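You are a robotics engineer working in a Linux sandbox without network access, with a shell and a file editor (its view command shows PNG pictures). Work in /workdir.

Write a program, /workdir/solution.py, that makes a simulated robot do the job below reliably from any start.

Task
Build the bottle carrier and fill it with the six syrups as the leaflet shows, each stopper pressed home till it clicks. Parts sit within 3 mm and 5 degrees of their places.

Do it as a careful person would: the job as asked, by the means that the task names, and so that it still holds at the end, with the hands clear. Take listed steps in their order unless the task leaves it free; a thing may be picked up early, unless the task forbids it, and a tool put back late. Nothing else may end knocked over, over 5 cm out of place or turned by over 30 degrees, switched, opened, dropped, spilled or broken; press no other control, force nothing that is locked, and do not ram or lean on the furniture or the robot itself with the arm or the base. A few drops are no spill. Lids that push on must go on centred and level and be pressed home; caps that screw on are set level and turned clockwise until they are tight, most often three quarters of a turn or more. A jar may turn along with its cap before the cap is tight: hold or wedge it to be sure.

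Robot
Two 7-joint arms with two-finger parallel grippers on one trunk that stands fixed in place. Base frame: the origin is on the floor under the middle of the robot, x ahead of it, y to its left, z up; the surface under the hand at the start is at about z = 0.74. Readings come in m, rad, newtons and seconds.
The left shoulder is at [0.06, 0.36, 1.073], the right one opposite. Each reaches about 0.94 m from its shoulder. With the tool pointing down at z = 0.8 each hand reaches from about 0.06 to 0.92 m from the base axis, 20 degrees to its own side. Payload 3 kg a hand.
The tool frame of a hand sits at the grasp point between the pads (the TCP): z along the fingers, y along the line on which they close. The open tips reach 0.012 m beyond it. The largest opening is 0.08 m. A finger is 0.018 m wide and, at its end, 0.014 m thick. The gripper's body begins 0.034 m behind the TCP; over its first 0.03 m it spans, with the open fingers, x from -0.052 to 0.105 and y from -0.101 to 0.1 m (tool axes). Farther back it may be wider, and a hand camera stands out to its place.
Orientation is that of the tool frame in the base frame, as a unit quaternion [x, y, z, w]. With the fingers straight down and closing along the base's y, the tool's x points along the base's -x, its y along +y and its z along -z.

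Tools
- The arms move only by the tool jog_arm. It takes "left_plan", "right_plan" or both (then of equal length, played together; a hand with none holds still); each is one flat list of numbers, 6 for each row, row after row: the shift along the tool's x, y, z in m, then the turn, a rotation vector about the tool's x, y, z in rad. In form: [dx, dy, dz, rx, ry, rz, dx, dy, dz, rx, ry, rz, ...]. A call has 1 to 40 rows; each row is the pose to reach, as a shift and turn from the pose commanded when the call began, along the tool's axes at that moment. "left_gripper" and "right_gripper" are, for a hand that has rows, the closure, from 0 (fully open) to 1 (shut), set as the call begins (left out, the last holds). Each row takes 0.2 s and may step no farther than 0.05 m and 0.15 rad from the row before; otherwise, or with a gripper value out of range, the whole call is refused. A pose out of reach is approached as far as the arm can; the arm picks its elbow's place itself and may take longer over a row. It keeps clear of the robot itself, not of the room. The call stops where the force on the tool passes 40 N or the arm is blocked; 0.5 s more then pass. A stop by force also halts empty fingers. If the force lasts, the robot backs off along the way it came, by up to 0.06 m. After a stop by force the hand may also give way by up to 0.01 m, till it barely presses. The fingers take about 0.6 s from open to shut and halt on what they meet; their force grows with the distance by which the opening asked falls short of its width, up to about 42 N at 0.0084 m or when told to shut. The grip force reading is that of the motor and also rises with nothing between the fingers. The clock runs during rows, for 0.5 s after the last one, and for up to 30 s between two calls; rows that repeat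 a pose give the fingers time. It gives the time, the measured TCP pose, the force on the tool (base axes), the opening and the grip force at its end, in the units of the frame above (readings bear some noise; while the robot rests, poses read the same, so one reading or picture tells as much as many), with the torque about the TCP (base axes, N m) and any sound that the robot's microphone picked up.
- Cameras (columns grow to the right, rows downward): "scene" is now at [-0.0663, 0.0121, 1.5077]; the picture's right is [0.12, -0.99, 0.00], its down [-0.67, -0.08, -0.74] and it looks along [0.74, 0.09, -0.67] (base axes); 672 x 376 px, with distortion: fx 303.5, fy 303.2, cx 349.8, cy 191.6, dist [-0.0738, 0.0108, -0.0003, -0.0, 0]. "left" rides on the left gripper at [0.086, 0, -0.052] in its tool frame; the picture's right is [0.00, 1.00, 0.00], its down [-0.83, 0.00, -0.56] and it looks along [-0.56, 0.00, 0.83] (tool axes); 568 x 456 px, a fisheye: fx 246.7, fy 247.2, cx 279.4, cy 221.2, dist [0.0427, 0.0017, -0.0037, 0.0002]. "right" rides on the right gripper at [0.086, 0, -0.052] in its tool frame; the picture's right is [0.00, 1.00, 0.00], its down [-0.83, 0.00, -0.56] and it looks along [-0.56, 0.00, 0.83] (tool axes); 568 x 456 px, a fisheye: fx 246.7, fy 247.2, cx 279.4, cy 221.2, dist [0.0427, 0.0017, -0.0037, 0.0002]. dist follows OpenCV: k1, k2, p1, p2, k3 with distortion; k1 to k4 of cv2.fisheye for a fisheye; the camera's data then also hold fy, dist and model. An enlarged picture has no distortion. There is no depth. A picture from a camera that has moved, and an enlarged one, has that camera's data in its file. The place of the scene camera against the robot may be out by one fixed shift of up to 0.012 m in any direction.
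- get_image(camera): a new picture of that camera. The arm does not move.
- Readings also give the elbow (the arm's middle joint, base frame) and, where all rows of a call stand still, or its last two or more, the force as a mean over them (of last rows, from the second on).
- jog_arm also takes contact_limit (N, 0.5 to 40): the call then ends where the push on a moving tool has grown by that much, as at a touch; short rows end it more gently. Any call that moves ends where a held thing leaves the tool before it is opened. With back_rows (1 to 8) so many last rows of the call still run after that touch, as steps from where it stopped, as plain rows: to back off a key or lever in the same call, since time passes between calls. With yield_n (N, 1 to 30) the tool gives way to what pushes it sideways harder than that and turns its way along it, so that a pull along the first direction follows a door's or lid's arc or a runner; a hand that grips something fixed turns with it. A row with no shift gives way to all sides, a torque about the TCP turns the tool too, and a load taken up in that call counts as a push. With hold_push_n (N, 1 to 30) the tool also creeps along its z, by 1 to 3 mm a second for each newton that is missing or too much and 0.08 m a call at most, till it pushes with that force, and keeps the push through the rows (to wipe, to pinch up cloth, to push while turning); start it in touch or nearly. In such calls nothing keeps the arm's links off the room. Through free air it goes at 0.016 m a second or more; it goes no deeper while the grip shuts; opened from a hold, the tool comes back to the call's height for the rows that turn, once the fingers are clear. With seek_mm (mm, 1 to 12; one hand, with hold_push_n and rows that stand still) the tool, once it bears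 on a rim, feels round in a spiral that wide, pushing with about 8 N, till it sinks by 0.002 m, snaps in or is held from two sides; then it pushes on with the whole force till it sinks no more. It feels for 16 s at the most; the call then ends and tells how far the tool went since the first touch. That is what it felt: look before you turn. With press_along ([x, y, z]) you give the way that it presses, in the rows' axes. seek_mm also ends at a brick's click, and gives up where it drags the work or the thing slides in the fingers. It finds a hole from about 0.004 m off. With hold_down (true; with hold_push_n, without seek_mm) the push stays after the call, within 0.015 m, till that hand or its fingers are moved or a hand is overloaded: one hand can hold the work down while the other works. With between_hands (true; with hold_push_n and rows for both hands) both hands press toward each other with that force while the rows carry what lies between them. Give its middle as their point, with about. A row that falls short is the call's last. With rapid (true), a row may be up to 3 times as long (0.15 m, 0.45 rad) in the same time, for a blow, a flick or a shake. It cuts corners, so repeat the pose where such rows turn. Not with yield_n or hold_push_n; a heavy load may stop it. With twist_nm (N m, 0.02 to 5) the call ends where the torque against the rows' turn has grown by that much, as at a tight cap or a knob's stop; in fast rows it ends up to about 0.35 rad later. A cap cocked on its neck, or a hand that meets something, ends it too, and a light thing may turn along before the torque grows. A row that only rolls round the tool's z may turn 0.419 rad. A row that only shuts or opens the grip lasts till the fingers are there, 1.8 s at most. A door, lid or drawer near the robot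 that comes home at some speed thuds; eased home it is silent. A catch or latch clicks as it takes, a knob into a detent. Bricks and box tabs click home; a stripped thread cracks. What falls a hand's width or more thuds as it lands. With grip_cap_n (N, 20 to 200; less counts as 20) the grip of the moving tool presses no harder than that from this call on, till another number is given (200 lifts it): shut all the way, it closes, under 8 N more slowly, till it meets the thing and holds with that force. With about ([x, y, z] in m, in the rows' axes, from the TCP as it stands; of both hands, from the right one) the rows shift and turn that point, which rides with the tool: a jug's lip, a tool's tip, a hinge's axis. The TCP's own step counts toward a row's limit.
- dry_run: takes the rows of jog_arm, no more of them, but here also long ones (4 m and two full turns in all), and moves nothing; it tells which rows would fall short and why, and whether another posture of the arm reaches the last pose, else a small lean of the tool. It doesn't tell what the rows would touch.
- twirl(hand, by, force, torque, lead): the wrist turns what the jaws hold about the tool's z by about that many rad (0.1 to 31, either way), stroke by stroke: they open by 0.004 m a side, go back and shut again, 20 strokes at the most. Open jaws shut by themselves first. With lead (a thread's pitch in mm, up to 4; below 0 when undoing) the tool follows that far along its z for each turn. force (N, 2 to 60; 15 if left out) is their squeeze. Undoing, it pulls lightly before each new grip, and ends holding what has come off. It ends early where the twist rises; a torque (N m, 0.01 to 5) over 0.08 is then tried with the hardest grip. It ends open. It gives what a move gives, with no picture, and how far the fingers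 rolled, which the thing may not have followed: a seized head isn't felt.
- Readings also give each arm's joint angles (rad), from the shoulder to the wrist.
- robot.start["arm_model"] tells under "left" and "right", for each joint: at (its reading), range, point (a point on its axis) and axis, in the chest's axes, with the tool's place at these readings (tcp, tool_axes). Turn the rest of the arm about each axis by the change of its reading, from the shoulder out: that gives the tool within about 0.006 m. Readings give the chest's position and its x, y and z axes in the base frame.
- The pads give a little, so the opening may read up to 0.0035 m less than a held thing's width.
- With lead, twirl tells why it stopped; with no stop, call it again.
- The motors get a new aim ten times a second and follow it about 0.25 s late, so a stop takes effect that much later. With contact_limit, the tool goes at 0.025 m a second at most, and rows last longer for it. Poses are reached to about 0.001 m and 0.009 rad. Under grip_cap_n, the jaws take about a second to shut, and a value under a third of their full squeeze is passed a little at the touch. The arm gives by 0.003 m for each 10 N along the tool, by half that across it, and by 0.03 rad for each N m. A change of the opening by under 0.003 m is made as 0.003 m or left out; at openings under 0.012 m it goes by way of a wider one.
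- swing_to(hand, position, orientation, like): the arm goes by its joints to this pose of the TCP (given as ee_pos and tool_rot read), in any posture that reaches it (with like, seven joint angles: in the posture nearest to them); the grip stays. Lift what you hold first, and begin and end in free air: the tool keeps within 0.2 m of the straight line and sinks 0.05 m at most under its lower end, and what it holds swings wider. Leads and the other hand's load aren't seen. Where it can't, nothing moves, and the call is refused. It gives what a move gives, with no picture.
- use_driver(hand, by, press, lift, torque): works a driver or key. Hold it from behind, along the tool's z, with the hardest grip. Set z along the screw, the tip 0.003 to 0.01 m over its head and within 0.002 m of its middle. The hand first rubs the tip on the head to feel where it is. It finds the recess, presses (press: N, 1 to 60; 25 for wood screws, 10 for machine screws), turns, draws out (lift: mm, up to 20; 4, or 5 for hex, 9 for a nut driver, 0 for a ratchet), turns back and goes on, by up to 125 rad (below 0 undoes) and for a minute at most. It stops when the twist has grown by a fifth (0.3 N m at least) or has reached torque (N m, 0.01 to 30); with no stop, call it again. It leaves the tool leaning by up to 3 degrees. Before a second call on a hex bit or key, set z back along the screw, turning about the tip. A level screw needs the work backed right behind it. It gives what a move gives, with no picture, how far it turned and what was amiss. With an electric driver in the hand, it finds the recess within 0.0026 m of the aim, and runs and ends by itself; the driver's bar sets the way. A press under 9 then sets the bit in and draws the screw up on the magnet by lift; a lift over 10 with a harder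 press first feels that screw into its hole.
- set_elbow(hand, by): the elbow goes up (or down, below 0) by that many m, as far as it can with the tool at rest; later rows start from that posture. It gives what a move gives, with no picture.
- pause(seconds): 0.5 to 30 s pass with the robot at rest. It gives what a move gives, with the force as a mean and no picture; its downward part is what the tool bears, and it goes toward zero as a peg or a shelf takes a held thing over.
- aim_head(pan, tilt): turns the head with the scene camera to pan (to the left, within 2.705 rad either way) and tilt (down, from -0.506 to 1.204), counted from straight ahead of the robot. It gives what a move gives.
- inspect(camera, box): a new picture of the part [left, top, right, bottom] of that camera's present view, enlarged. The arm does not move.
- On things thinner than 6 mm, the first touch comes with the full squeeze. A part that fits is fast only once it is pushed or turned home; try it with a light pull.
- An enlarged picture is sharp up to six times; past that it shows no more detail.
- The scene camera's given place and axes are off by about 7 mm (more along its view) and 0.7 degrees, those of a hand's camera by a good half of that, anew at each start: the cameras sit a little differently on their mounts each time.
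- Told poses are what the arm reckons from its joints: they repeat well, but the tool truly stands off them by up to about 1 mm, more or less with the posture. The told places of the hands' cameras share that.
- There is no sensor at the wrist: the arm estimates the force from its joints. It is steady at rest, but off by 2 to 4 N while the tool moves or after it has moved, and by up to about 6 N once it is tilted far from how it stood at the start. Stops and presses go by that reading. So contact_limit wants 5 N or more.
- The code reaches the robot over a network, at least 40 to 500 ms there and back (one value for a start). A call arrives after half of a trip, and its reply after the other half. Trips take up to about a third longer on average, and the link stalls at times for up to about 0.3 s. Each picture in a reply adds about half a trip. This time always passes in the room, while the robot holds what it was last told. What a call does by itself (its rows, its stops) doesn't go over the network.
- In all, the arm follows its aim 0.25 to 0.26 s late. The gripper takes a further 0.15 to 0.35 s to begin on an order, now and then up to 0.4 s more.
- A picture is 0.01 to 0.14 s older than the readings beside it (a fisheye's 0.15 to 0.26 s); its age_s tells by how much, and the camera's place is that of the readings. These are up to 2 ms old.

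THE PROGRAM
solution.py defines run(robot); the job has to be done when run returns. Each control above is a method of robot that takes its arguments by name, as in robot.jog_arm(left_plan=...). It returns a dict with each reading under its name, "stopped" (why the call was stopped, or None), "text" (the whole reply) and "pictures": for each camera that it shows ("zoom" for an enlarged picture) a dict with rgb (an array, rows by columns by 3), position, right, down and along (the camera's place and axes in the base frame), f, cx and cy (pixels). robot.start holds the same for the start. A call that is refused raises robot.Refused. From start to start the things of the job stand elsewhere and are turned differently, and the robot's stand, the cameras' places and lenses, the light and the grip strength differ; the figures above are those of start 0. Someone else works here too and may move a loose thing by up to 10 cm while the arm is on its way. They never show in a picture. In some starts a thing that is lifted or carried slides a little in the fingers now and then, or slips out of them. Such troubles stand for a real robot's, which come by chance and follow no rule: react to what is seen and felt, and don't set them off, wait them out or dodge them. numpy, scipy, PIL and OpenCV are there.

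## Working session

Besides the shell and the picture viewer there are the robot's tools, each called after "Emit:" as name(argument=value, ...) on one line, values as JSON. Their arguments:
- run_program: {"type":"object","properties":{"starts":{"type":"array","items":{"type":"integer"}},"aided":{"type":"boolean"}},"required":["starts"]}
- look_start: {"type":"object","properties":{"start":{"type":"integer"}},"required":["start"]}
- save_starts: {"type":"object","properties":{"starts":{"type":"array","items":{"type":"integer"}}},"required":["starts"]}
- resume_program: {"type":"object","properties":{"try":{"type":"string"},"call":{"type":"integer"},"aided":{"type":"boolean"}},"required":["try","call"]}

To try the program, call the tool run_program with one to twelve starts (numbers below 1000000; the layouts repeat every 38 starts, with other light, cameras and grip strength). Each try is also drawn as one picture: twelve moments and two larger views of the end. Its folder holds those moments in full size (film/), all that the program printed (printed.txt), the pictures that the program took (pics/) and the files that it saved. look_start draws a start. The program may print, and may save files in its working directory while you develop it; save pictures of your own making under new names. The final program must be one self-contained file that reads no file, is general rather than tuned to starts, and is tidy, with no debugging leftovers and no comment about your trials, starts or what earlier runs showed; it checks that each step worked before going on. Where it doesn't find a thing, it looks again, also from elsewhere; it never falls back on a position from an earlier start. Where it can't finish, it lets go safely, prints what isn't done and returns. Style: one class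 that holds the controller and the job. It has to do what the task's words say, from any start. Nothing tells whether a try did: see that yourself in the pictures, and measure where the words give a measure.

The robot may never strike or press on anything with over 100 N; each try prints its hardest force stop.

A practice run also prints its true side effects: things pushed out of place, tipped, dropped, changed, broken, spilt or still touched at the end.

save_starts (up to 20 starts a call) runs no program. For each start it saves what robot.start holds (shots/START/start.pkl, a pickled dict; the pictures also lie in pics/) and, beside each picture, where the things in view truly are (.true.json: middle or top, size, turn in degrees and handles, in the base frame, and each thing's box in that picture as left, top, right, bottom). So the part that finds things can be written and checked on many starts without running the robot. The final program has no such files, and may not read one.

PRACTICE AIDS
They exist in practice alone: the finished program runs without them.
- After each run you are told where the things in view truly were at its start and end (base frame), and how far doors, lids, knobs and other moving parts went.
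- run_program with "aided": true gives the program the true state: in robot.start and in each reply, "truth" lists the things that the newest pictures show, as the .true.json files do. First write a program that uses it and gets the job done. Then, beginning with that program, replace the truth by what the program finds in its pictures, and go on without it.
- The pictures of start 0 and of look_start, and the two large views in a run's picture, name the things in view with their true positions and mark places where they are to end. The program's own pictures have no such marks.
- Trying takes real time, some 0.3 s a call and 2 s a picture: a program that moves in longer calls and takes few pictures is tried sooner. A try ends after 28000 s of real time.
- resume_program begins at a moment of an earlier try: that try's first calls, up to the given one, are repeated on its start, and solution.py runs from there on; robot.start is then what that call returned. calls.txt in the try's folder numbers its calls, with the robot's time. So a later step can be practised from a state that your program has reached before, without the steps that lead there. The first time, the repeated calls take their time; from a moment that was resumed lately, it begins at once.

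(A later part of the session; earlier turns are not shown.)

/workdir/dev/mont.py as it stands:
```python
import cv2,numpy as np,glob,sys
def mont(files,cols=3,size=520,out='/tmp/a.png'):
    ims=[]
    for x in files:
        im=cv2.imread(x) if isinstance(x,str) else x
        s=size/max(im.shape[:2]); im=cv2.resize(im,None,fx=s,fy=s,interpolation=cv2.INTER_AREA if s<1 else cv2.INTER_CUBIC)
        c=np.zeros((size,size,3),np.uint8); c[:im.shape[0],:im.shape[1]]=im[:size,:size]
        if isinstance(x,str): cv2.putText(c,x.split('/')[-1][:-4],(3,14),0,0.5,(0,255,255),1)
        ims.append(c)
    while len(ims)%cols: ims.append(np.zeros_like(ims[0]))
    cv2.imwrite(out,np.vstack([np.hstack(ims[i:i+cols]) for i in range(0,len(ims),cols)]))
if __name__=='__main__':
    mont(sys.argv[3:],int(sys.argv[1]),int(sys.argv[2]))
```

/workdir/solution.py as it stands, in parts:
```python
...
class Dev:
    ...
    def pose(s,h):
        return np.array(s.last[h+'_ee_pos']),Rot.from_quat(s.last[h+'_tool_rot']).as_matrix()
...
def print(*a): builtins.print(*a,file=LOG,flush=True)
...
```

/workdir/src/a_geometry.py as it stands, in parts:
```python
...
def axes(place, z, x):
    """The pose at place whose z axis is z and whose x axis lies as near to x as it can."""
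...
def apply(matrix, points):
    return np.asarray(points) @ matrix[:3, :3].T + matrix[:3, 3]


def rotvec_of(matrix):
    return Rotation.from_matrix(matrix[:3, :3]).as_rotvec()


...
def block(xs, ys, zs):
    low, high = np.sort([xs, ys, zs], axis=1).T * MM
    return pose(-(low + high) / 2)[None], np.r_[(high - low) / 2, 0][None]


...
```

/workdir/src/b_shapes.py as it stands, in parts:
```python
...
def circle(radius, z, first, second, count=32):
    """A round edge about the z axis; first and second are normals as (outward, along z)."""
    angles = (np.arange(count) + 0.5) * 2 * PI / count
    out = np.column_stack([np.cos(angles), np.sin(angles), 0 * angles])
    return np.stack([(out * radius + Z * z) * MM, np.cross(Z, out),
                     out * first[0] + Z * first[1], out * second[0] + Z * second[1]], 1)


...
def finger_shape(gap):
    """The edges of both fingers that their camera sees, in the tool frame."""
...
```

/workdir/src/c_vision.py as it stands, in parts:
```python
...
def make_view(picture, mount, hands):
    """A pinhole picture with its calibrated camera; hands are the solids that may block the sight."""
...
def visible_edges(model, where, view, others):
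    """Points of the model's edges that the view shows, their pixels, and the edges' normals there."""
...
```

View /tmp/a.png

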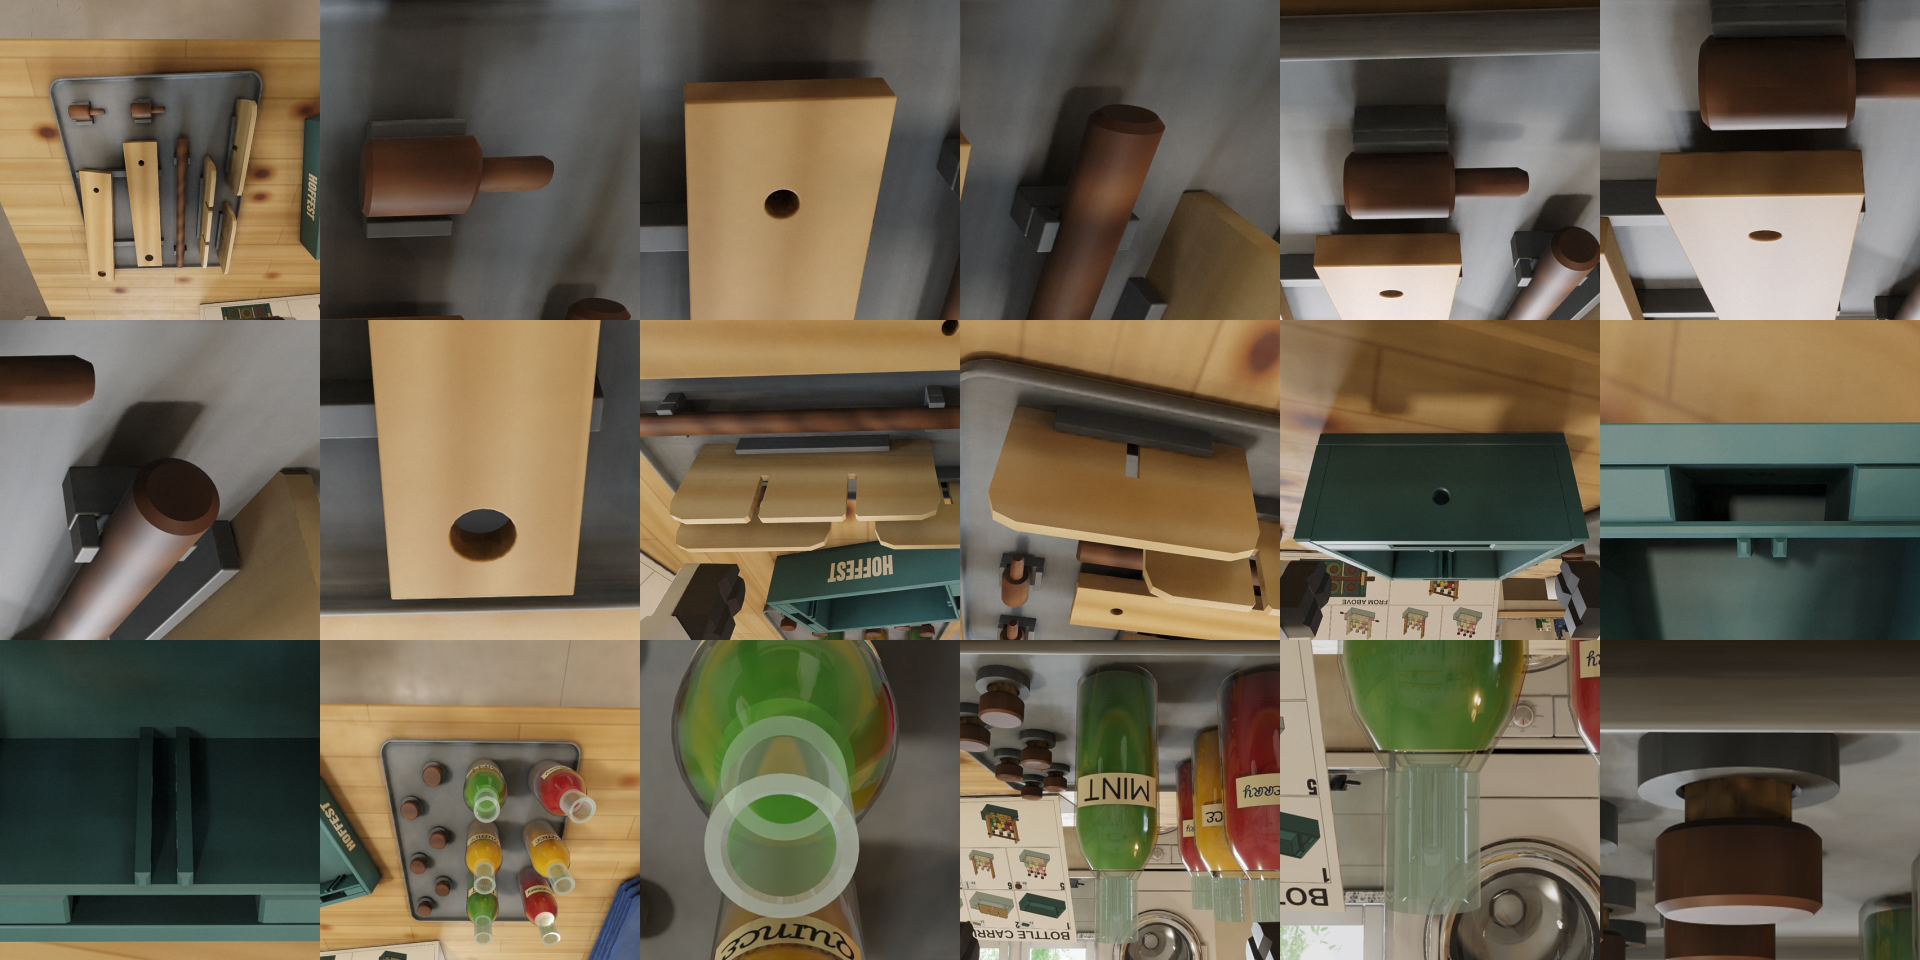

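```bash
cd /workdir && python3 dev/mont.py 4 480 runs/002_start0/pics/00[1-7]_zoom.png; ls runs/003_start0/pics | grep png | head -30
```

```text
000_left.png
000_right.png
000_scene.png
003_right.png
004_zoom.png
005_scene.png
006_zoom.png
```

View /tmp/a.png

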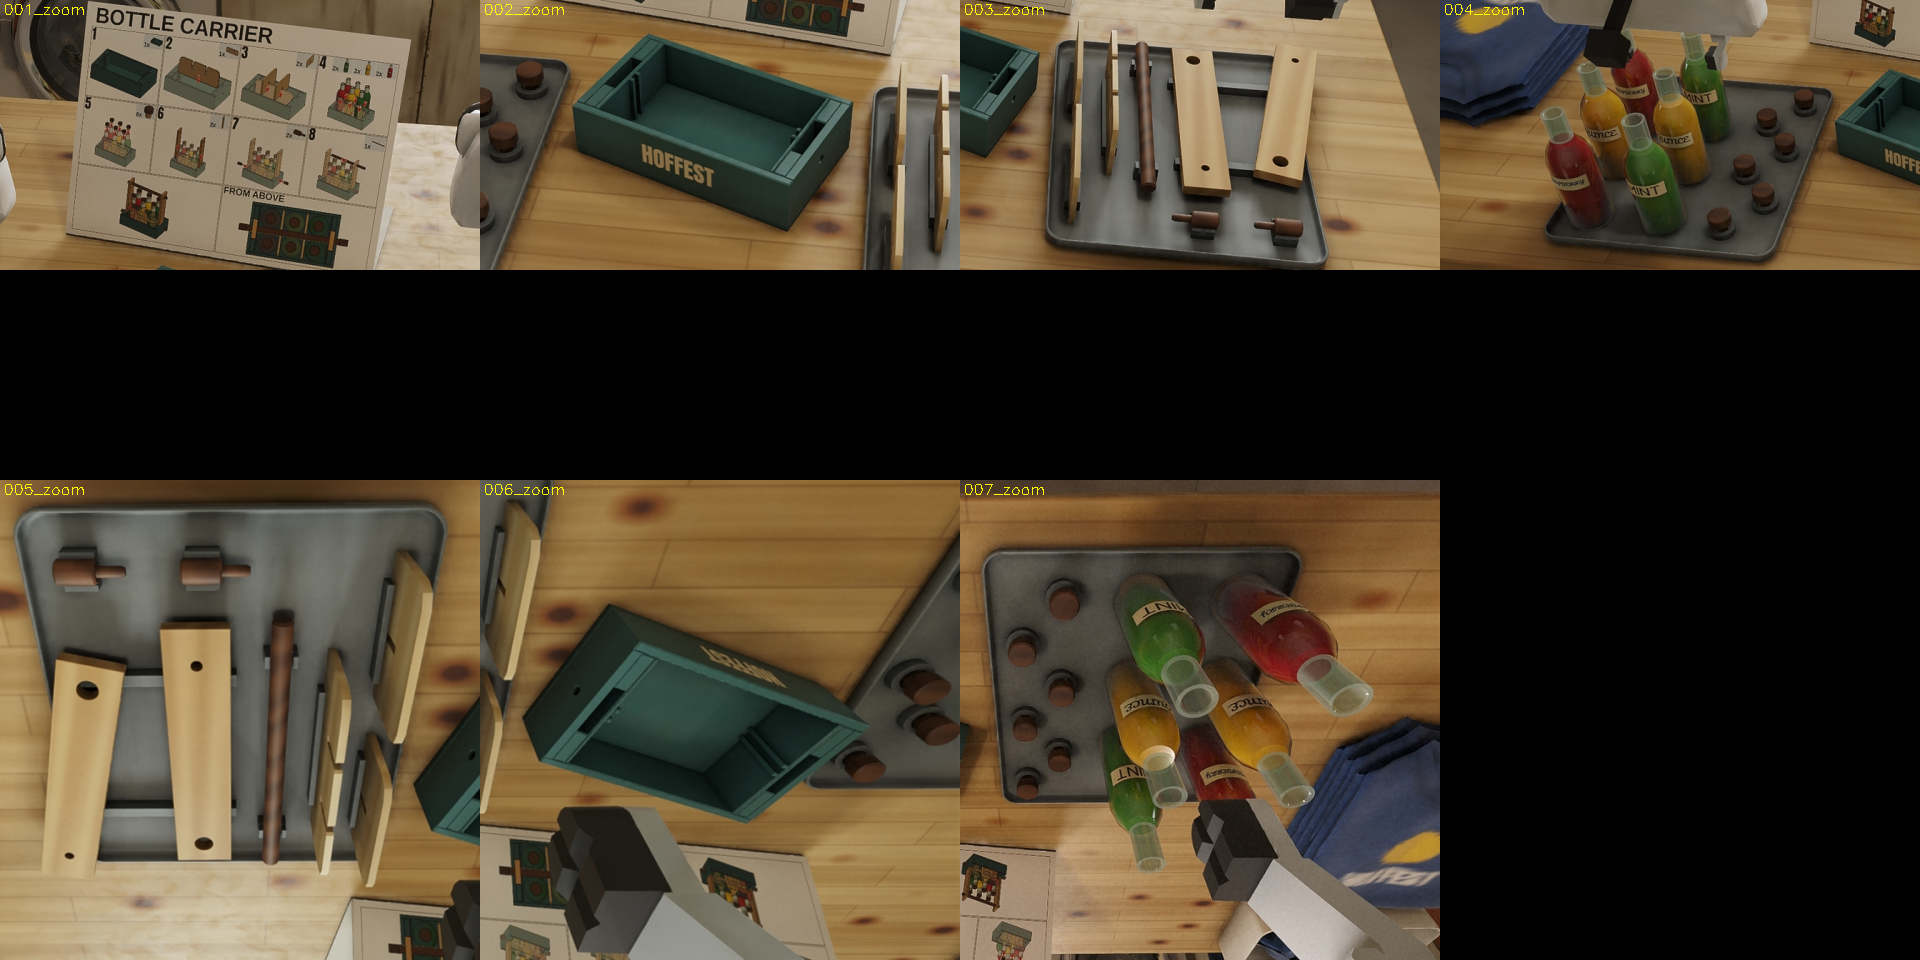

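```bash
cd /workdir && python3 dev/mont.py 2 800 runs/003_start0/pics/004_zoom.png runs/003_start0/pics/006_zoom.png
```

```text
(no output)
```

View /tmp/a.png

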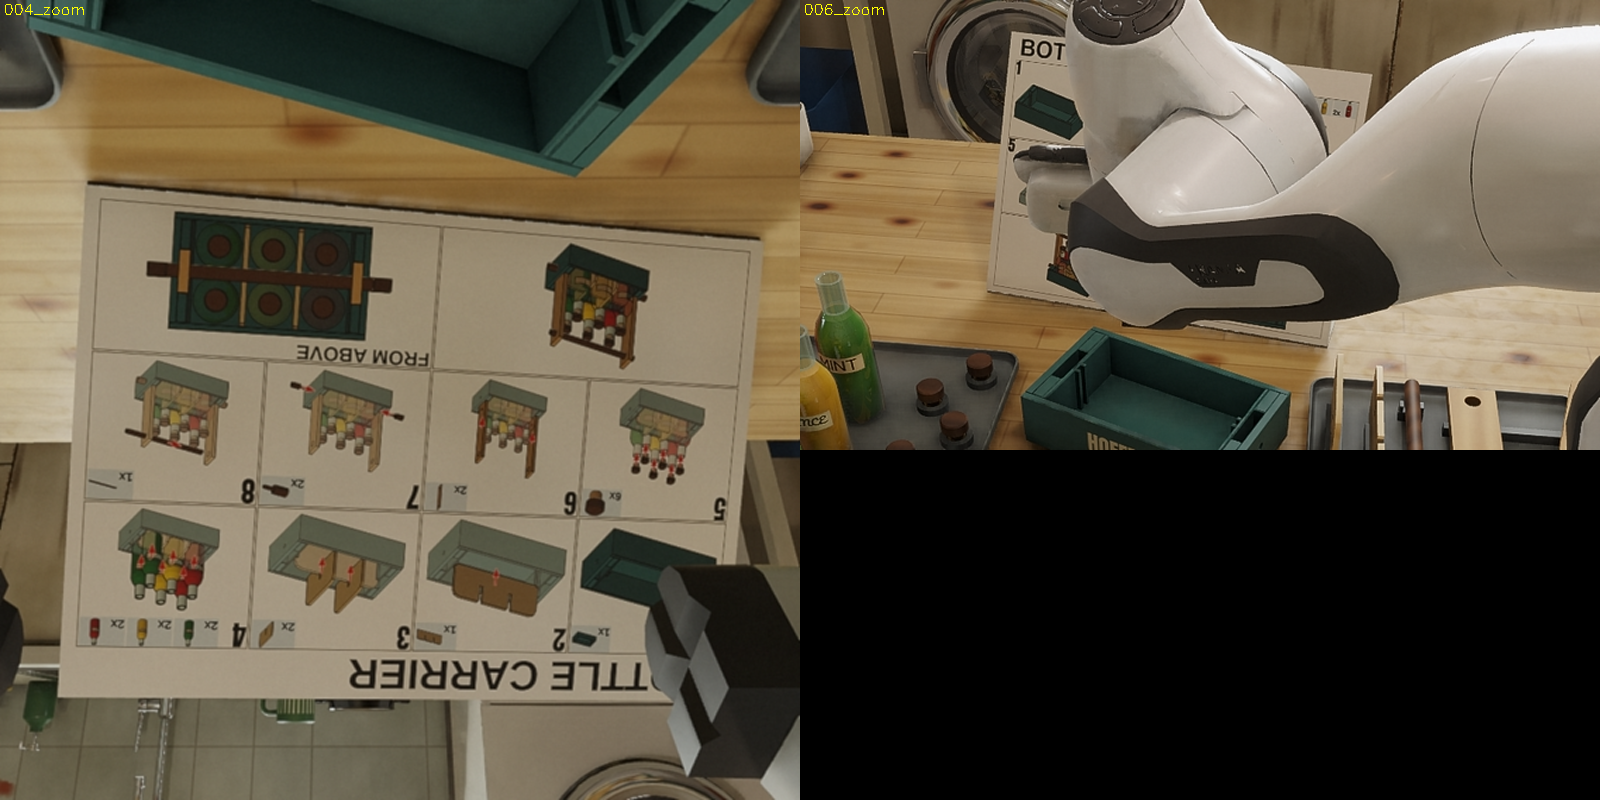

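```bash
cd /workdir && cat > build.sh <<'E'
#!/bin/bash
# ./build.sh [dev files...]  -> solution.py
cd /workdir && cat src/[a-z]_*.py "$@" > solution.py && python3 -m py_compile solution.py && wc -l solution.py
E
chmod +x build.sh; cat > dev/lib.py <<'E'
import glob,pickle,json,sys,time
sys.path.insert(0,'/workdir/dev')
exec(compile(''.join(open(f).read() for f in sorted(glob.glob('/workdir/src/[a-z]_*.py'))),'/workdir/solution.py','exec'),globals())
from mont import mont
np.set_printoptions(precision=4,suppress=True,linewidth=170)
E
python3 - <<'E'
import sys; sys.path.insert(0,'dev')
from lib import *
p=pickle.load(open('runs/007_start1/parts.pkl','rb'))
z=p['tray']['zoom']; print({k:v for k,v in z.items() if k!='rgb'})
for k,v in p.items():
    z=v['zoom']; told=axes(z['position'],z['along'],z['right']); T=pose(v['pose'][0]); T[:3,:3]=v['pose'][1]
    D=inv(T)@told@inv(CAMERA_MOUNT); print(k,v['h'],(D[:3,3]*1000).round(2),(rotvec_of(D)*1000).round(1))
for s in (0,1,2,3):
    st=pickle.load(open(f'shots/{s}/start.pkl','rb'))
    for h in HANDS:
        z=st['pictures'][h]; told=axes(z['position'],z['along'],z['right']); T=pose(st[h+'_ee_pos'],Rotation.from_quat(st[h+'_tool_rot']).as_rotvec())
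        D=inv(T)@told@inv(CAMERA_MOUNT); print(s,h,(D[:3,3]*1000).round(2),(rotvec_of(D)*1000).round(1))
print({k:(v if k not in('pictures','arm_model','text') else '..') for k,v in st.items()})
print({k:v for k,v in st['pictures']['left'].items() if k!='rgb'})
E
```

```text
{'position': array([ 0.5788, -0.2995,  1.1196]), 'right': array([-0.0019,  1.    ,  0.0002]), 'down': array([0.8265, 0.0015, 0.563 ]), 'along': array([ 0.563 ,  0.0012, -0.8265]), 'f': 394.4, 'cx': 288.7, 'cy': 420.4, 'age_s': 0.21}
tray right [0.85 0.47 0.22] [-0.2 -3.   0.1]
peg_top right [ 0.63  0.83 -0.11] [-0.9 -3.3 -0.1]
post_end right [ 0.64  0.93 -0.2 ] [-0.9 -3.1 -0.1]
rod_end right [ 0.64  0.93 -0.2 ] [-0.8 -3.1 -0.1]
peg_side right [ 0.73  0.64 -0.17] [-0.6 -1.9  0.1]
post_side right [ 0.69  0.54 -0.24] [-0.6 -1.7  0.1]
rod_side right [ 0.74  0.54 -0.15] [-0.6 -1.6  0.2]
post_far right [0.87 0.29 0.52] [-0.5 -0.5 -0. ]
long right [-0.19  0.05  0.65] [-0.9 -2.   0.9]
short right [0.72 0.03 0.04] [-2.1  0.6 -1.7]
crate_end right [ 0.69  0.71 -0.16] [-0.3 -0.3 -0.3]
socket right [0.71 0.85 0.14] [-1.4 -1.9 -1.2]
groove right [0.8  0.88 0.14] [-1.3 -1.9 -1.3]
ltray left [ 0.85 -0.65  0.93] [-1.  -1.1  0.3]
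mouth left [ 0.78 -0.68  1.36] [-0.6 -0.4 -1.6]
bottle left [ 1.02 -0.94  0.56] [ 0.3 -0.   0.6]
neck left [ 0.95 -0.93  0.49] [ 0.4 -0.   0.4]
stopper left [ 1.64 -0.68  0.45] [-0.5 -1.1  2.4]
0 left [0.   0.58 0.7 ] [-0.9  0.  -1.3]
0 right [ 0.11 -0.37  0.11] [-1.7  0.1  0.3]
1 left [ 0.83 -0.66  1.08] [-0.6 -1.4 -1. ]
1 right [ 0.94  0.81 -0.09] [-2.5 -1.1 -0.1]
2 left [-0.02 -0.54  0.8 ] [ 0.5 -0.4 -0.7]
2 right [ 0.74 -0.07  0.09] [ 0.1 -1.2  0.8]
3 left [-0.04  0.95  1.19] [-1.6  1.1  0.4]
3 right [ 0.1  -0.42  0.46] [-2.   1.9  0.2]
{'stopped': None, 'text': '..', 'clock': 0.0, 'left_ee_pos': [0.3239, 0.6865, 0.9945], 'left_tool_rot': [0.0, 1.0, 0.0, 0.0], 'left_force': [0.0, 0.0, 0.0], 'left_ft_torque': [0.0, 0.0, 0.0], 'left_finger_gap': 0.08, 'left_finger_force': 0.1, 'left_joint angles': [-0.944, -0.278, 0.052, 2.588, 0.019, 0.831, -0.906], 'left_elbow': [0.0589, 0.3509, 1.399], 'right_ee_pos': [0.5485, -0.1664, 1.0011], 'right_tool_rot': [0.0, 1.0, 0.0, 0.0], 'right_force': [0.0, 0.0, 0.0], 'right_ft_torque': [0.0, 0.0, 0.0], 'right_finger_gap': 0.08, 'right_finger_force': 0.0, 'right_joint angles': [0.293, 0.019, 0.086, 2.239, -0.002, 0.885, 0.379], 'right_elbow': [0.1421, -0.3281, 1.3871], 'chest position': [-0.0001, 0.0001, 1.073], 'chest axes': [[1.0, 0.0, 0.0], [0.0, 1.0, 0.0], [0.0, 0.0, 1.0]], 'head pan, tilt': [0.101, 0.74], 'pictures': '..', 'arm_model': '..'}
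{'position': array([0.238 , 0.6874, 1.0454]), 'right': array([0.0004, 1.    , 0.0016]), 'down': array([ 0.8277, -0.0012,  0.5613]), 'along': array([ 0.5613,  0.0011, -0.8277]), 'f': 246.7, 'cx': 279.4, 'cy': 221.2, 'fy': 247.2, 'dist': array([ 0.0427,  0.0017, -0.0037,  0.0002]), 'model': 'fisheye', 'age_s': 0.19}
```

```bash
cd /workdir && python3 - <<'E'
import sys; sys.path.insert(0,'dev')
from lib import *
c=pickle.load(open('runs/006_start1/cal.pkl','rb'))
def show(o,d=0):
    if isinstance(o,dict):
        for k,v in list(o.items())[:9]: print('  '*d+str(k),type(v).__name__); show(v,d+1) if d<3 and k not in('rgb',) else 0
    elif isinstance(o,(list,tuple)) and len(o) and not np.isscalar(o[0]): print('  '*d,len(o)); show(o[0],d+1)
show(c if not isinstance(c,dict) else {k:c[k] for k in list(c)[:1]}); print(list(c))
E
cat runs/006_start1/solution.py | tail -32
```

```text
right dict
  crate list
     7
      pose tuple
      zoom dict
      q list
  fingers list
     4
      pose tuple
      gap float
      zooms list
['right', 'left']
def run(robot):
    d=Dev(robot); T=robot.start['truth']
    t=d.truth('carrier crate')[0]; c=np.array(t['centre']); B=boxpts(c,t['size'],np.radians(t['yaw']))
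    out={}
    for h,sg in (('right',1),('left',-1)):
        o='left' if h=='right' else 'right'
        d.move(o,[0.4,0.55*sg,1.1],down(0.5*sg))
        rec=[]
        for p,yaw,pitch in [((0.66,0.06,1.0),a,0) for a in (0,-1.0,1.0,2.0)]+[((0.60,0.06,0.98),0,0.3),((0.66,0.06-0.1*sg,0.96),1.2*sg,0.3),((0.62,0.06,1.0),0.0,-0.2)]:
            p=np.array(p)+[c[0]-0.71,c[1]-0.06,0]
            r=d.move(h,p,down(yaw*(sg if pitch==0 else 1),pitch),hold=2)
            z=zoom_pts(d,h,B)
            rec.append(dict(pose=d.pose(h),zoom=z,q=r[h+'_joint angles']))
        fr=[]
        d.move(h,[0.62,0.06,1.05],down(0,0))
        for g in (0,0.3,0.6,1.0):
            r=d.move(h,*d.cmd[h],grip=g,hold=6); gap=r[h+'_finger_gap']; p,R=d.pose(h)
            zs=[]
            for s in ((1,-1) if g<1 else (0,)):
                pts=boxpts([0,s*(gap/2+0.010),-0.006],np.array([0.026,0.03 if s else 0.05,0.044]),0)
                zs.append(zoom_pts(d,h,p+pts@R.T,6))
            fr.append(dict(pose=(p,R),gap=gap,zooms=zs))
        d.move(h,*d.cmd[h],grip=0)
        out[h]=dict(crate=rec,fingers=fr)
        if h=='right':
            tp,tR=np.array([0.65,0.0,1.0]),down(0.3,0.2); cp,cR=tp.copy(),tR.copy()
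            for i in range(6):
                d.move(h,cp,cR); p,R=d.pose(h)
                print('   servo',np.round((p-tp)*1000,2),np.round(Rot.from_matrix(tR.T@R).as_rotvec()*1000,1))
                cp=cp+(tp-p); cR=tR@R.T@cR
            r=d.note(robot.pause(seconds=1)); print(r['text'])
    pickle.dump(out,open('cal.pkl','wb'))
```

```bash
cd /workdir && cat > dev/show.py <<'E'
from lib import *
def draw(view,items,others=()):
    im=np.clip(view.image,0,255).astype(np.uint8)[...,::-1].copy()
    for model,where,col in items:
        _,px,_=visible_edges(model,where,view,others)
        for u,v in px: cv2.circle(im,(int(round(u*16)),int(round(v*16))),14,col,-1,cv2.LINE_AA,4)
    return im
NONE=block((0,0),(0,0),(-90,-90))
def fmt(T): return f"{(T[:3,3]*1000).round(2)} {(rotvec_of(T)*1000).round(1)}"
E
python3 - <<'E'
import sys; sys.path.insert(0,'dev')
from show import *
ims=[]
for s,c0,yaw in ((1,None,None),(16,None,None)):
    c=pickle.load(open(f'runs/006_start{s}/cal.pkl','rb'))
    t=[t for t in json.load(open(f'shots/{s}/pics/000_scene.true.json'))['things'] if 'crate' in t['name']][0]
    G=pose((*t['centre'][:2],TABLE),Z*np.radians(t['yaw']))
    for h in HANDS:
        f=c[h]['fingers'][0]
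        vs=[make_view(z,CAMERA_MOUNT,NONE) for z in f['zooms']]
        W,q=fit(finger_shape(f['gap']),vs[0].tool,vs,[.004]*3+[.007]*3,vs[0].camera); mount=inv(W)@vs[0].camera
        A=[];B=[]
        for r in c[h]['crate']:
            v=make_view(r['zoom'],mount,NONE); t0=time.time()
            W,q=fit(SHAPES['crate'],G,[v],[.004]*3+[.02]*3); dt=time.time()-t0
            T=pose(r['pose'][0]); T[:3,:3]=r['pose'][1]
            W2=T@inv(v.tool)@W
            A.append(np.r_[(W[:3,3]-G[:3,3]),rotvec_of(W@inv(G))]*1000); B.append(np.r_[(W2[:3,3]-G[:3,3]),rotvec_of(W2@inv(G))]*1000)
            if len(A)==2: ims.append(draw(v,[(SHAPES['crate'],W,(0,0,255))]))
        print(s,h,'cam',np.mean(A,0).round(1),np.std(A,0).round(2),round(q,2),round(dt,2)); print('       ee',np.mean(B,0).round(1),np.std(B,0).round(2))
mont(ims,4,480)
E
```

```text
1 left cam [ 0.2 -0.7 -1.2 -1.9  0.6  6.6] [0.31 0.31 0.29 1.13 2.12 0.32] 0.98 0.03
       ee [ 0.2 -0.1 -0.3 -2.5  1.8  6.5] [0.4  0.5  0.2  0.76 2.28 0.83]
1 right cam [ 0.4  1.6  0.1 -0.3  0.5  8.8] [0.26 0.58 0.31 3.91 1.42 0.6 ] 0.98 0.03
       ee [ 0.6  0.9  0.1 -1.   2.1  9. ] [0.53 0.81 0.2  4.23 1.51 1.02]
16 left cam [-0.1  0.4 -1.5  0.5 -0.1  7.1] [0.29 0.38 0.3  2.82 1.35 1.26] 0.92 0.03
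       ee [ 0.3 -0.  -0.2  1.8 -1.6  8. ] [0.33 0.7  0.23 3.23 1.18 1.77]
16 right cam [ 0.1 -1.2 -0.5  0.1  2.6  4.6] [0.24 0.19 0.21 2.31 1.36 1.05] 0.89 0.03
       ee [ 0.4  0.  -0.   1.5  1.1  5. ] [0.31 0.52 0.25 2.75 1.73 0.8 ]
```

View /tmp/a.png

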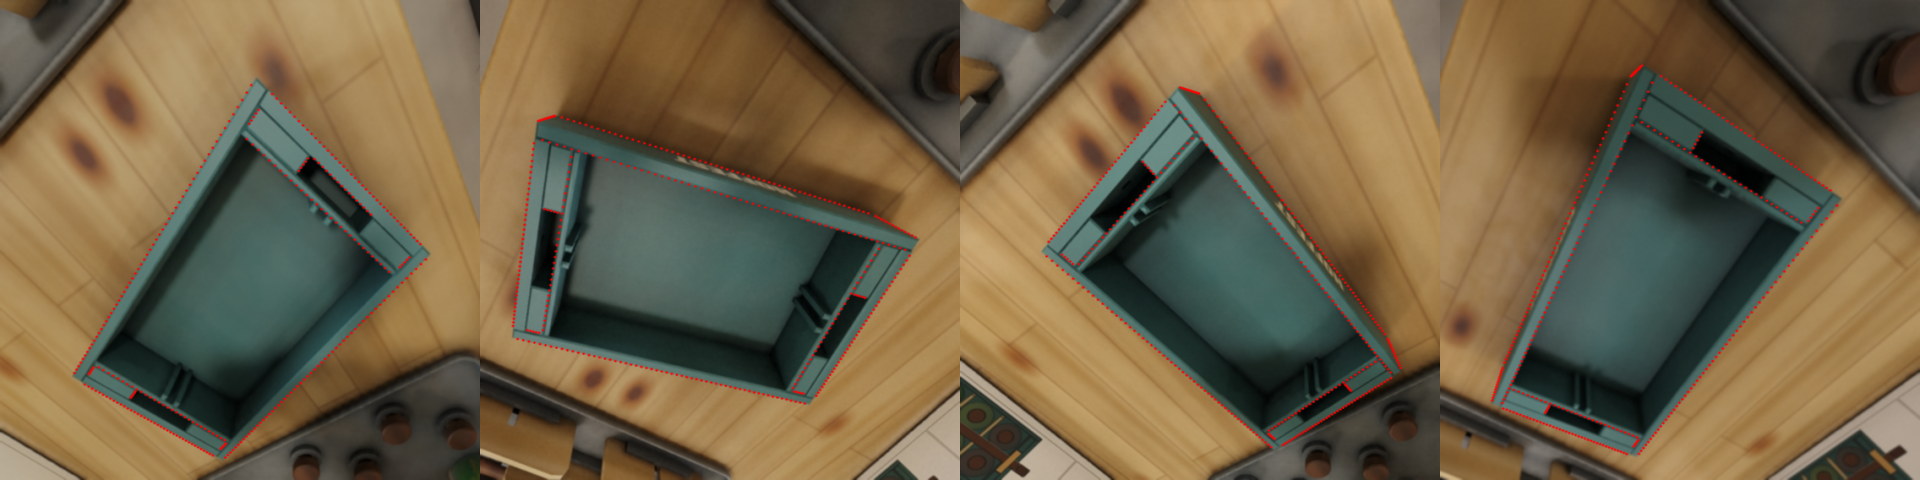

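```bash
cd /workdir && cut -c1-170 runs/008_start1/log.txt | awk 'NR<=52 && (NR%2==0 || NR>43)' ; grep -n "text\|clock" runs/008_start1/log.txt | head -3; sed -n '53,80p' runs/008_start1/log.txt | cut -c1-260
```

```text
go [-0.5  0.7  0.5] [-4.  3. -2.] [-1.3, -0.4, -0.9] [0.38, 0.414, 0.201, 1.747, -0.182, 0.806, 0.372] 3.7
z1 [-0.4  0.1  0.3] [-0.  3. -3.] [-1.5, 0.3, -0.7] [0.379, 0.414, 0.201, 1.752, -0.182, 0.799, 0.372] 6.9
z1 [-0.2  0.1  0.1] [-0.  3. -3.] [-1.0, 0.8, -0.6] [0.379, 0.415, 0.201, 1.754, -0.182, 0.794, 0.374] 9.2
z1 [-0.3  0.3  0.2] [-0.  3. -3.] [-1.0, 0.9, -0.3] [0.379, 0.417, 0.201, 1.758, -0.183, 0.791, 0.374] 11.4
z1 [-0.3  0.   0.1] [-0.  3. -3.] [-1.2, 0.2, 0.3] [0.379, 0.421, 0.199, 1.759, -0.185, 0.785, 0.375] 13.7
z1 [-0.5  0.4  0.2] [-0.  3. -3.] [-0.7, 0.5, 0.2] [0.379, 0.422, 0.199, 1.761, -0.185, 0.782, 0.375] 15.9
z10 [-0.5  0.2 -0.2] [-0.  3. -3.] [-0.4, 1.0, -0.2] [0.38, 0.436, 0.195, 1.77, -0.19, 0.759, 0.38] 18.2
z10 [-0.2  0.4  0.6] [ 2.  4. -3.] [-1.2, 1.2, -0.5] [0.386, 0.464, 0.19, 1.782, -0.201, 0.721, 0.389] 20.5
z10 [-0.2  0.3  0.5] [-0.  3. -1.] [-0.1, 0.5, -0.6] [0.389, 0.492, 0.183, 1.791, -0.211, 0.682, 0.396] 22.7
y.3 [-0.2  0.8  0.4] [-0.  3. -3.] [-0.1, 0.3, -1.1] [0.391, 0.494, 0.183, 1.789, -0.211, 0.684, 0.398] 25.0
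y.3 [-0.2  0.2  0.4] [-0.  3. -3.] [0.0, 0.3, -1.1] [0.391, 0.494, 0.183, 1.789, -0.211, 0.684, 0.398] 27.2
y.3 [-0.3  0.5  0.4] [-0.  3. -3.] [-0.3, 0.4, -1.4] [0.393, 0.496, 0.183, 1.787, -0.213, 0.684, 0.4] 29.5
y.3 [-0.3 -0.2  0.4] [-0.  3. -3.] [-0.3, 0.3, -1.4] [0.393, 0.496, 0.183, 1.787, -0.213, 0.684, 0.4] 31.7
y.3 [-0.5  0.3  0.6] [-0.  3. -3.] [-0.4, -0.1, -1.7] [0.394, 0.496, 0.183, 1.785, -0.213, 0.686, 0.401] 34.0
y-.3 [-0.5  0.8  0.6] [-0.  3. -3.] [-0.4, -0.1, -1.7] [0.394, 0.496, 0.183, 1.785, -0.213, 0.686, 0.401] 36.2
y-.3 [-0.5  0.6  0.4] [-0.  3. -3.] [-0.5, 0.2, -1.2] [0.393, 0.496, 0.183, 1.787, -0.213, 0.684, 0.4] 38.5
y-.3 [-0.3 -0.   0.4] [-0.  3. -3.] [-0.9, 0.2, -0.9] [0.391, 0.494, 0.183, 1.789, -0.211, 0.684, 0.398] 40.7
rx [-0.3 -0.   0.3] [-3.  3. -3.] [-0.9, 0.2, -0.9] [0.391, 0.494, 0.183, 1.789, -0.211, 0.684, 0.398] 43.0
rx [-0.4 -0.   0.4] [ 4.  3. -2.] [-1.0, 0.5, -0.8] [0.386, 0.492, 0.187, 1.792, -0.204, 0.677, 0.393] 45.2
rx [-0.3 -0.1  0.4] [-1.  3. -3.] [-1.0, 0.5, -0.8] [0.386, 0.492, 0.187, 1.792, -0.204, 0.677, 0.393] 47.5
rx [-0.3 -0.1  0.4] [-4.  3. -3.] [-1.0, 0.5, -0.7] [0.386, 0.492, 0.187, 1.792, -0.204, 0.677, 0.393] 49.7
rx [-0.4 -0.   0.3] [-0. -2. -2.] [-0.8, 0.1, -0.7] [0.384, 0.49, 0.188, 1.799, -0.202, 0.665, 0.393] 52.0
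move right [ 0.55 -0.12  1.1 ] err [-0.7 -0.1 -0.6] 0.0075 stop None F [-0.3, 0.1, -0.8] gap 0.0799 q [0.279, -0.033, 0.175, 2.033, 0.007, 1.134, 0.452] []
move right [0.58 0.   1.05] err [-0.1 -0.2  0.3] 0.0 stop None F [1.4, 1.2, 0.5] gap 0.0081 q [0.105, 0.307, 0.23, 2.115, 1.773, 1.307, 0.688] []
move left [0.58 0.1  1.12] err [0.6 0.  0.2] 0.0042 stop None F [1.3, 2.8, -1.5] gap 0.04 q [0.141, 0.026, 0.04, 2.155, 1.372, 1.227, 1.031] []
move left [0.58  0.    1.082] err [0.1 0.5 0.2] 0.0032 stop None F [-0.1, 3.0, -1.2] gap 0.04 q [0.25, 0.157, 0.145, 2.084, 1.496, 1.038, 0.99] []
clock: 63.2
left_ee_pos: [0.5801, 0.0005, 1.0822]
left_tool_rot: [-0.58, 0.58, -0.404, -0.405]
left_force: [-0.1, 3.0, -1.2]
49:clock: 63.2
70:{'stopped': None, 'text': 'every row is in reach', 'every row is in reach': '', 'truth': [{'name': 'carrier crate', 'centre': [0.711, 0.013, 0.77], 'size': [0.236, 0.138, 0.06], 'yaw': 17.0, 'tilt': 0, 'foot_top_z': [0.74, 0.8]}, {'name': 'handle post', 'centre': [0.768, -0.329, 0.762], 'size': [0.24, 0.05, 0.012], 'yaw': 2.0, 'tilt': 0, 'foot_top_z': [0.756, 0.768]}, {'name': 'locking peg', 'centre': [0.607, -0.319, 0.761], 'size': [0.048, 0.018, 0.018], 'yaw': -88.0, 'tilt': 13, 'foot_top_z': [0.75, 0.771]}, {'name': 'short divider', 'centre': [0.655, -0.19, 0.78], 'size': [0.121, 0.006, 0.072], 'yaw': 2.0, 'tilt': 0, 'foot_top_z': [0.744, 0.816]}, {'name': 'handle post', 'centre': [0.812, -0.418, 0.762], 'size': [0.24, 0.05, 0.012], 'yaw': -6.0, 'tilt': 0, 'foot_top_z': [0.756, 0.768]}, {'name': 'locking peg', 'centre': [0.61, -0.404, 0.761], 'size': [0.048, 0.018, 0.018], 'yaw': -88.0, 'tilt': 13, 'foot_top_z': [0.75, 0.771]}, {'name': 'short divider', 'centre': [0.811, -0.185, 0.78], 'size': [0.121, 0.006, 0.072], 'yaw': 2.0, 'tilt': 0, 'foot_top_z':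 [0.744, 0.816]}, {'name': 'long divider', 'centre': [0.764, -0.226, 0.78], 'size': [0.185, 0.006, 0.072], 'yaw': 2.0, 'tilt': 0, 'foot_top_z': [0.744, 0.816]}, {'name': 'handle rod', 'centre': [0.766, -0.267, 0.764], 'size': [0.25, 0.016, 0.016], 'yaw': 2.0, 'tilt': 5, 'foot_top_z': [0.755, 0.773]}, {'name': 'raspberry syrup bottle', 'centre': [0.62, 0.405, 0.826], 'size': [0.054, 0.054, 0.165], 'yaw': -90.0, 'tilt': 0, 'foot_top_z': [0.744, 0.909]}, {'name': 'raspberry syrup bottle', 'centre': [0.8, 0.405, 0.826], 'size': [0.054, 0.054, 0.165], 'yaw': -90.0, 'tilt': 0, 'foot_top_z': [0.744, 0.909]}, {'name': 'quince syrup bottle', 'centre': [0.71, 0.405, 0.826], 'size': [0.054, 0.054, 0.165], 'yaw': -90.0, 'tilt': 0, 'foot_top_z': [0.744, 0.909]}, {'name': 'quince syrup bottle', 'centre': [0.71, 0.31, 0.826], 'size': [0.054, 0.054, 0.165], 'yaw': -90.0, 'tilt': 0, 'foot_top_z': [0.744, 0.909]}, {'name': 'mint syrup bottle', 'centre': [0.8, 0.31, 0.826], 'size': [0.054, 0.054, 0.165], 'yaw': -90.0, 'tilt': 0, 'foot_top_z': [0.744, 0.909]}, {'name': 'mint syrup bottle', 'centre': [0.62, 0.31, 0.826], 'size': [0.054, 0.054, 0.165], 'yaw': -90.0, 'tilt': 0, 'foot_top_z': [0.744, 0.909]}, {'name': 'cork stopper', 'centre': [0.615, 0.235, 0.758], 'size': [0.028, 0.027, 0.029], 'yaw': -90.0, 'tilt': 0, 'foot_top_z': [0.744, 0.773]}], 'pictures': {}}
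77:clock: 80.4
left_ft_torque: [-0.36, 0.44, -0.42]
left_finger_gap: 0.04
left_finger_force: 0.1
left_joint angles: [0.25, 0.157, 0.145, 2.084, 1.496, 1.038, 0.99]
left_elbow: [0.183, 0.3158, 1.372]
right_ee_pos: [0.5794, -0.0002, 1.0501]
right_tool_rot: [0.5, 0.5, 0.5, -0.5]
right_force: [1.4, 0.2, 1.4]
right_ft_torque: [-0.51, 0.21, 0.52]
right_finger_gap: 0.0081
right_finger_force: 0.1
right_joint angles: [0.105, 0.305, 0.23, 2.119, 1.775, 1.307, 0.686]
right_elbow: [0.229, -0.323, 1.3499]
left joints allow a turn about the tool's z of: [4.538, -1.047]
chest position: [-0.0, 0.0001, 1.0728]
chest axes: [[1.0, 0.0, 0.0001], [0.0, 1.0, -0.0001], [-0.0001, 0.0001, 1.0]]
head pan, tilt: [0.094, 0.777]
{'stopped': None, 'text': 'every row is in reach', 'every row is in reach': '', 'truth': [{'name': 'carrier crate', 'centre': [0.711, 0.013, 0.77], 'size': [0.236, 0.138, 0.06], 'yaw': 17.0, 'tilt': 0, 'foot_top_z': [0.74, 0.8]}, {'name': 'handle post', 'centr
move right [ 0.58 -0.1   1.05] err [-0.5  0.6  0.1] 0.004 stop None F [1.2, 1.9, 0.4] gap 0.0081 q [-0.019, 0.246, 0.143, 2.201, 1.641, 1.468, 0.691] []
move right [ 0.5 -0.3  1.1] err [ 0.   0.5 -0.3] 0.0045 stop None F [-1.0, 0.4, -0.4] gap 0.0081 q [-0.002, -0.339, 0.127, 2.354, 0.045, 1.121, 0.096] []
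move left [0.55 0.2  1.1 ] err [ 0.   0.  -0.6] 0.0075 stop None F [1.0, -0.3, -0.3] gap 0.04 q [0.229, -0.117, 0.082, 2.129, 0.016, 1.131, 0.302] []
move left [0.6917 0.0748 0.871 ] err [-0.1 -0.2  0.2] 0.0033 stop None F [1.4, 1.3, 0.3] gap 0.0318 q [0.354, 0.675, 0.084, 1.614, -0.072, 0.857, 0.766] []
move left [0.6917 0.0748 0.791 ] err [ 0.1 -0.6  0.2] 0.0033 stop None F [1.3, -1.2, 0.0] gap 0.0318 q [0.363, 0.822, 0.072, 1.588, -0.079, 0.735, 0.771] []
move left [0.6917 0.0748 0.791 ] err [-0.3 -0.3 -0.4] 0.0016 stop None F [0.1, -0.2, 0.0] gap 0.0081 q [0.363, 0.82, 0.07, 1.592, -0.079, 0.731, 0.775] []
clock: 80.4
left_ee_pos: [0.6914, 0.0745, 0.7906]
left_tool_rot: [-0.152, 0.988, 0.0, 0.0]
left_force: [0.1, -0.2, 0.0]
```

```bash
cd /workdir && python3 - <<'E'
import json
for s in range(20):
    T={}
    for c in ('scene','left','right'):
        for t in json.load(open(f'shots/{s}/pics/000_{c}.true.json'))['things']: T[t['name'],tuple(t['centre'])]=t
    o=[f"{n.split()[-1][:5]}({c[0]:.2f},{c[1]:.2f},{c[2]:.3f}|{t['yaw']:.0f},{t['tilt']})" for (n,c),t in T.items() if 'post' in n or 'crate' in n]
    print(s,' '.join(o), {n for n,_ in T if not any(k in n for k in('post','crate','peg','divider','rod','syrup','stopper'))} or '')
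E
```

```text
0 crate(0.80,0.14,0.770|68,0) post(0.77,-0.18,0.762|0,0) post(0.80,-0.29,0.762|167,0) 
1 crate(0.71,0.01,0.770|17,0) post(0.77,-0.33,0.762|2,0) post(0.81,-0.42,0.762|-6,0) 
2 crate(0.71,0.16,0.770|-158,0) post(0.77,-0.20,0.762|3,0) post(0.78,-0.33,0.758|-19,10) 
3 crate(0.78,0.10,0.770|-165,0) post(0.75,-0.21,0.762|1,0) post(0.79,-0.32,0.761|166,11) 
4 crate(0.72,0.04,0.770|-163,0) post(0.76,-0.28,0.762|4,0) post(0.83,-0.39,0.761|23,11) 
5 crate(0.75,0.06,0.770|16,0) post(0.77,-0.23,0.762|0,0) post(0.78,-0.34,0.761|-4,11) 
6 crate(0.76,0.07,0.770|-148,0) post(0.82,-0.27,0.762|-3,0) post(0.86,-0.40,0.758|-7,22) 
7 crate(0.79,0.06,0.770|19,0) post(0.81,-0.27,0.762|-3,0) post(0.81,-0.35,0.762|-3,0) 
8 crate(0.77,0.09,0.770|20,0) post(0.77,-0.25,0.762|3,0) post(0.73,-0.43,0.746|-179,0) 
9 crate(0.74,0.12,0.770|-12,0) post(0.82,-0.21,0.762|2,0) post(0.82,-0.29,0.762|180,0) 
10 crate(0.77,0.06,0.770|112,0) post(0.82,-0.28,0.762|0,0) post(0.71,-0.44,0.746|175,0) 
11 crate(0.77,0.09,0.770|-19,0) post(0.78,-0.22,0.762|-1,0) post(0.75,-0.40,0.746|172,0) 
12 crate(0.78,0.11,0.770|127,0) post(0.82,-0.23,0.762|-2,0) post(0.84,-0.35,0.760|-19,11) 
13 crate(0.80,0.15,0.770|-26,0) post(0.80,-0.17,0.762|-2,0) post(0.83,-0.27,0.762|163,0) 
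14 crate(0.78,0.10,0.770|-159,0) post(0.81,-0.21,0.762|3,0) post(0.83,-0.38,0.755|-22,8) 
15 crate(0.74,-0.01,0.770|19,0) post(0.76,-0.31,0.762|-2,0) post(0.79,-0.46,0.757|-51,6) 
16 crate(0.71,0.12,0.770|96,0) post(0.77,-0.23,0.762|0,0) post(0.76,-0.33,0.762|-170,0) 
17 crate(0.76,0.09,0.770|165,0) post(0.77,-0.23,0.762|3,0) post(0.81,-0.33,0.762|12,0) 
18 crate(0.78,0.08,0.770|162,0) post(0.76,-0.24,0.762|-3,0) post(0.76,-0.34,0.762|170,0) 
19 crate(0.72,0.12,0.770|-118,0) post(0.77,-0.22,0.762|1,0) post(0.77,-0.36,0.757|25,8) 
```

```bash
cd /workdir && cat > dev/ov1.py <<'E'
from show import *
p=pickle.load(open('runs/007_start1/parts.pkl','rb')); c=pickle.load(open('runs/006_start1/cal.pkl','rb'))
M={}
for h in HANDS:
    f=c[h]['fingers'][0]; vs=[make_view(z,CAMERA_MOUNT,NONE) for z in f['zooms']]
    W,q=fit(finger_shape(f['gap']),vs[0].tool,vs,[.004]*3+[.007]*3,vs[0].camera); M[h]=inv(W)@vs[0].camera
def V(k):
    v=make_view(p[k]['zoom'],M[p[k]['h']],NONE); T=pose(p[k]['pose'][0]); T[:3,:3]=p[k]['pose'][1]; v.camera=T@M[p[k]['h']]; return v
def at(kind,c,z,x): return axes(c,z,x)@pose(-SHAPES[kind].middle)
a=np.radians(2); ex=np.array([np.cos(a),np.sin(a),0]); ey=np.cross(Z,ex)
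G={'peg':at('peg',(0.607,-0.319,0.761),-ey,Z),'post':at('post',(0.768,-0.329,0.762),ex,Z),'rod':at('rod',(0.766,-0.267,0.764),ex,Z),
'long divider':at('long divider',(0.764,-0.226,0.78),Z,ex),'short divider':at('short divider',(0.655,-0.19,0.78),Z,ex),
'bottle':pose((0.62,0.31,0.744)),'stopper':pose((0.615,0.235,0.744)),'tray':pose((0.74,-0.31,TABLE),Z*a)}
if __name__=='__main__':
  ims=[]
  for kind,keys in [('peg',['peg_top','peg_side']),('post',['post_end','post_far','tray']),('rod',['rod_end','rod_side','long']),('long divider',['long']),('short divider',['short']),('bottle',['mouth','bottle']),('stopper',['stopper','ltray']),('tray',['tray'])]:
    vs=[V(k) for k in keys]; sp=[.003]*3+[.02]*3 if kind!='tray' else [.02,.02,.001,.001,.001,.03]
    W,q=fit(SHAPES[kind],G[kind],vs,sp); m=SHAPES[kind].middle
    print(kind,round(q,2),((apply(W,m)-apply(G[kind],m))*1000).round(1),(rotvec_of(W@inv(G[kind]))*1000).round(0),apply(W,m))
    ims+=[draw(v,[(SHAPES[kind],W,(0,255,0) if kind!='bottle' else (255,0,255))]) for v in vs]
  mont(ims,5,400)
E
cd dev && sed -i "s#'runs/#'/workdir/runs/#g" ov1.py && python3 ov1.py
```

```text
peg 0.61 [0.5 0.4 0.1] [-3. -0. -2.] [ 0.6075 -0.3186  0.7611]
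post 0.85 [0.3 0.2 0.3] [-4. -5. -1.] [ 0.7683 -0.3288  0.7623]
rod 0.75 [-0.2  1.3  0.5] [ 0. -2. -1.] [ 0.7658 -0.2657  0.7645]
long divider 0.8 [0.5 0.4 1.1] [ 1. -3.  0.] [ 0.7645 -0.2256  0.7811]
short divider 0.8 [-0.3  0.4  0.7] [-3.  0. -3.] [ 0.6547 -0.1896  0.7807]
bottle 0.72 [-0.7  0.7  0.5] [12. 10. -0.] [0.6193 0.3107 0.829 ]
stopper 0.55 [-0.7  1.   0.8] [ 2.  2. -0.] [0.6143 0.236  0.7593]
tray 0.88 [-2.2  5.6 -1.9] [ 0. -1. -1.] [ 0.7378 -0.3044  0.7501]
```

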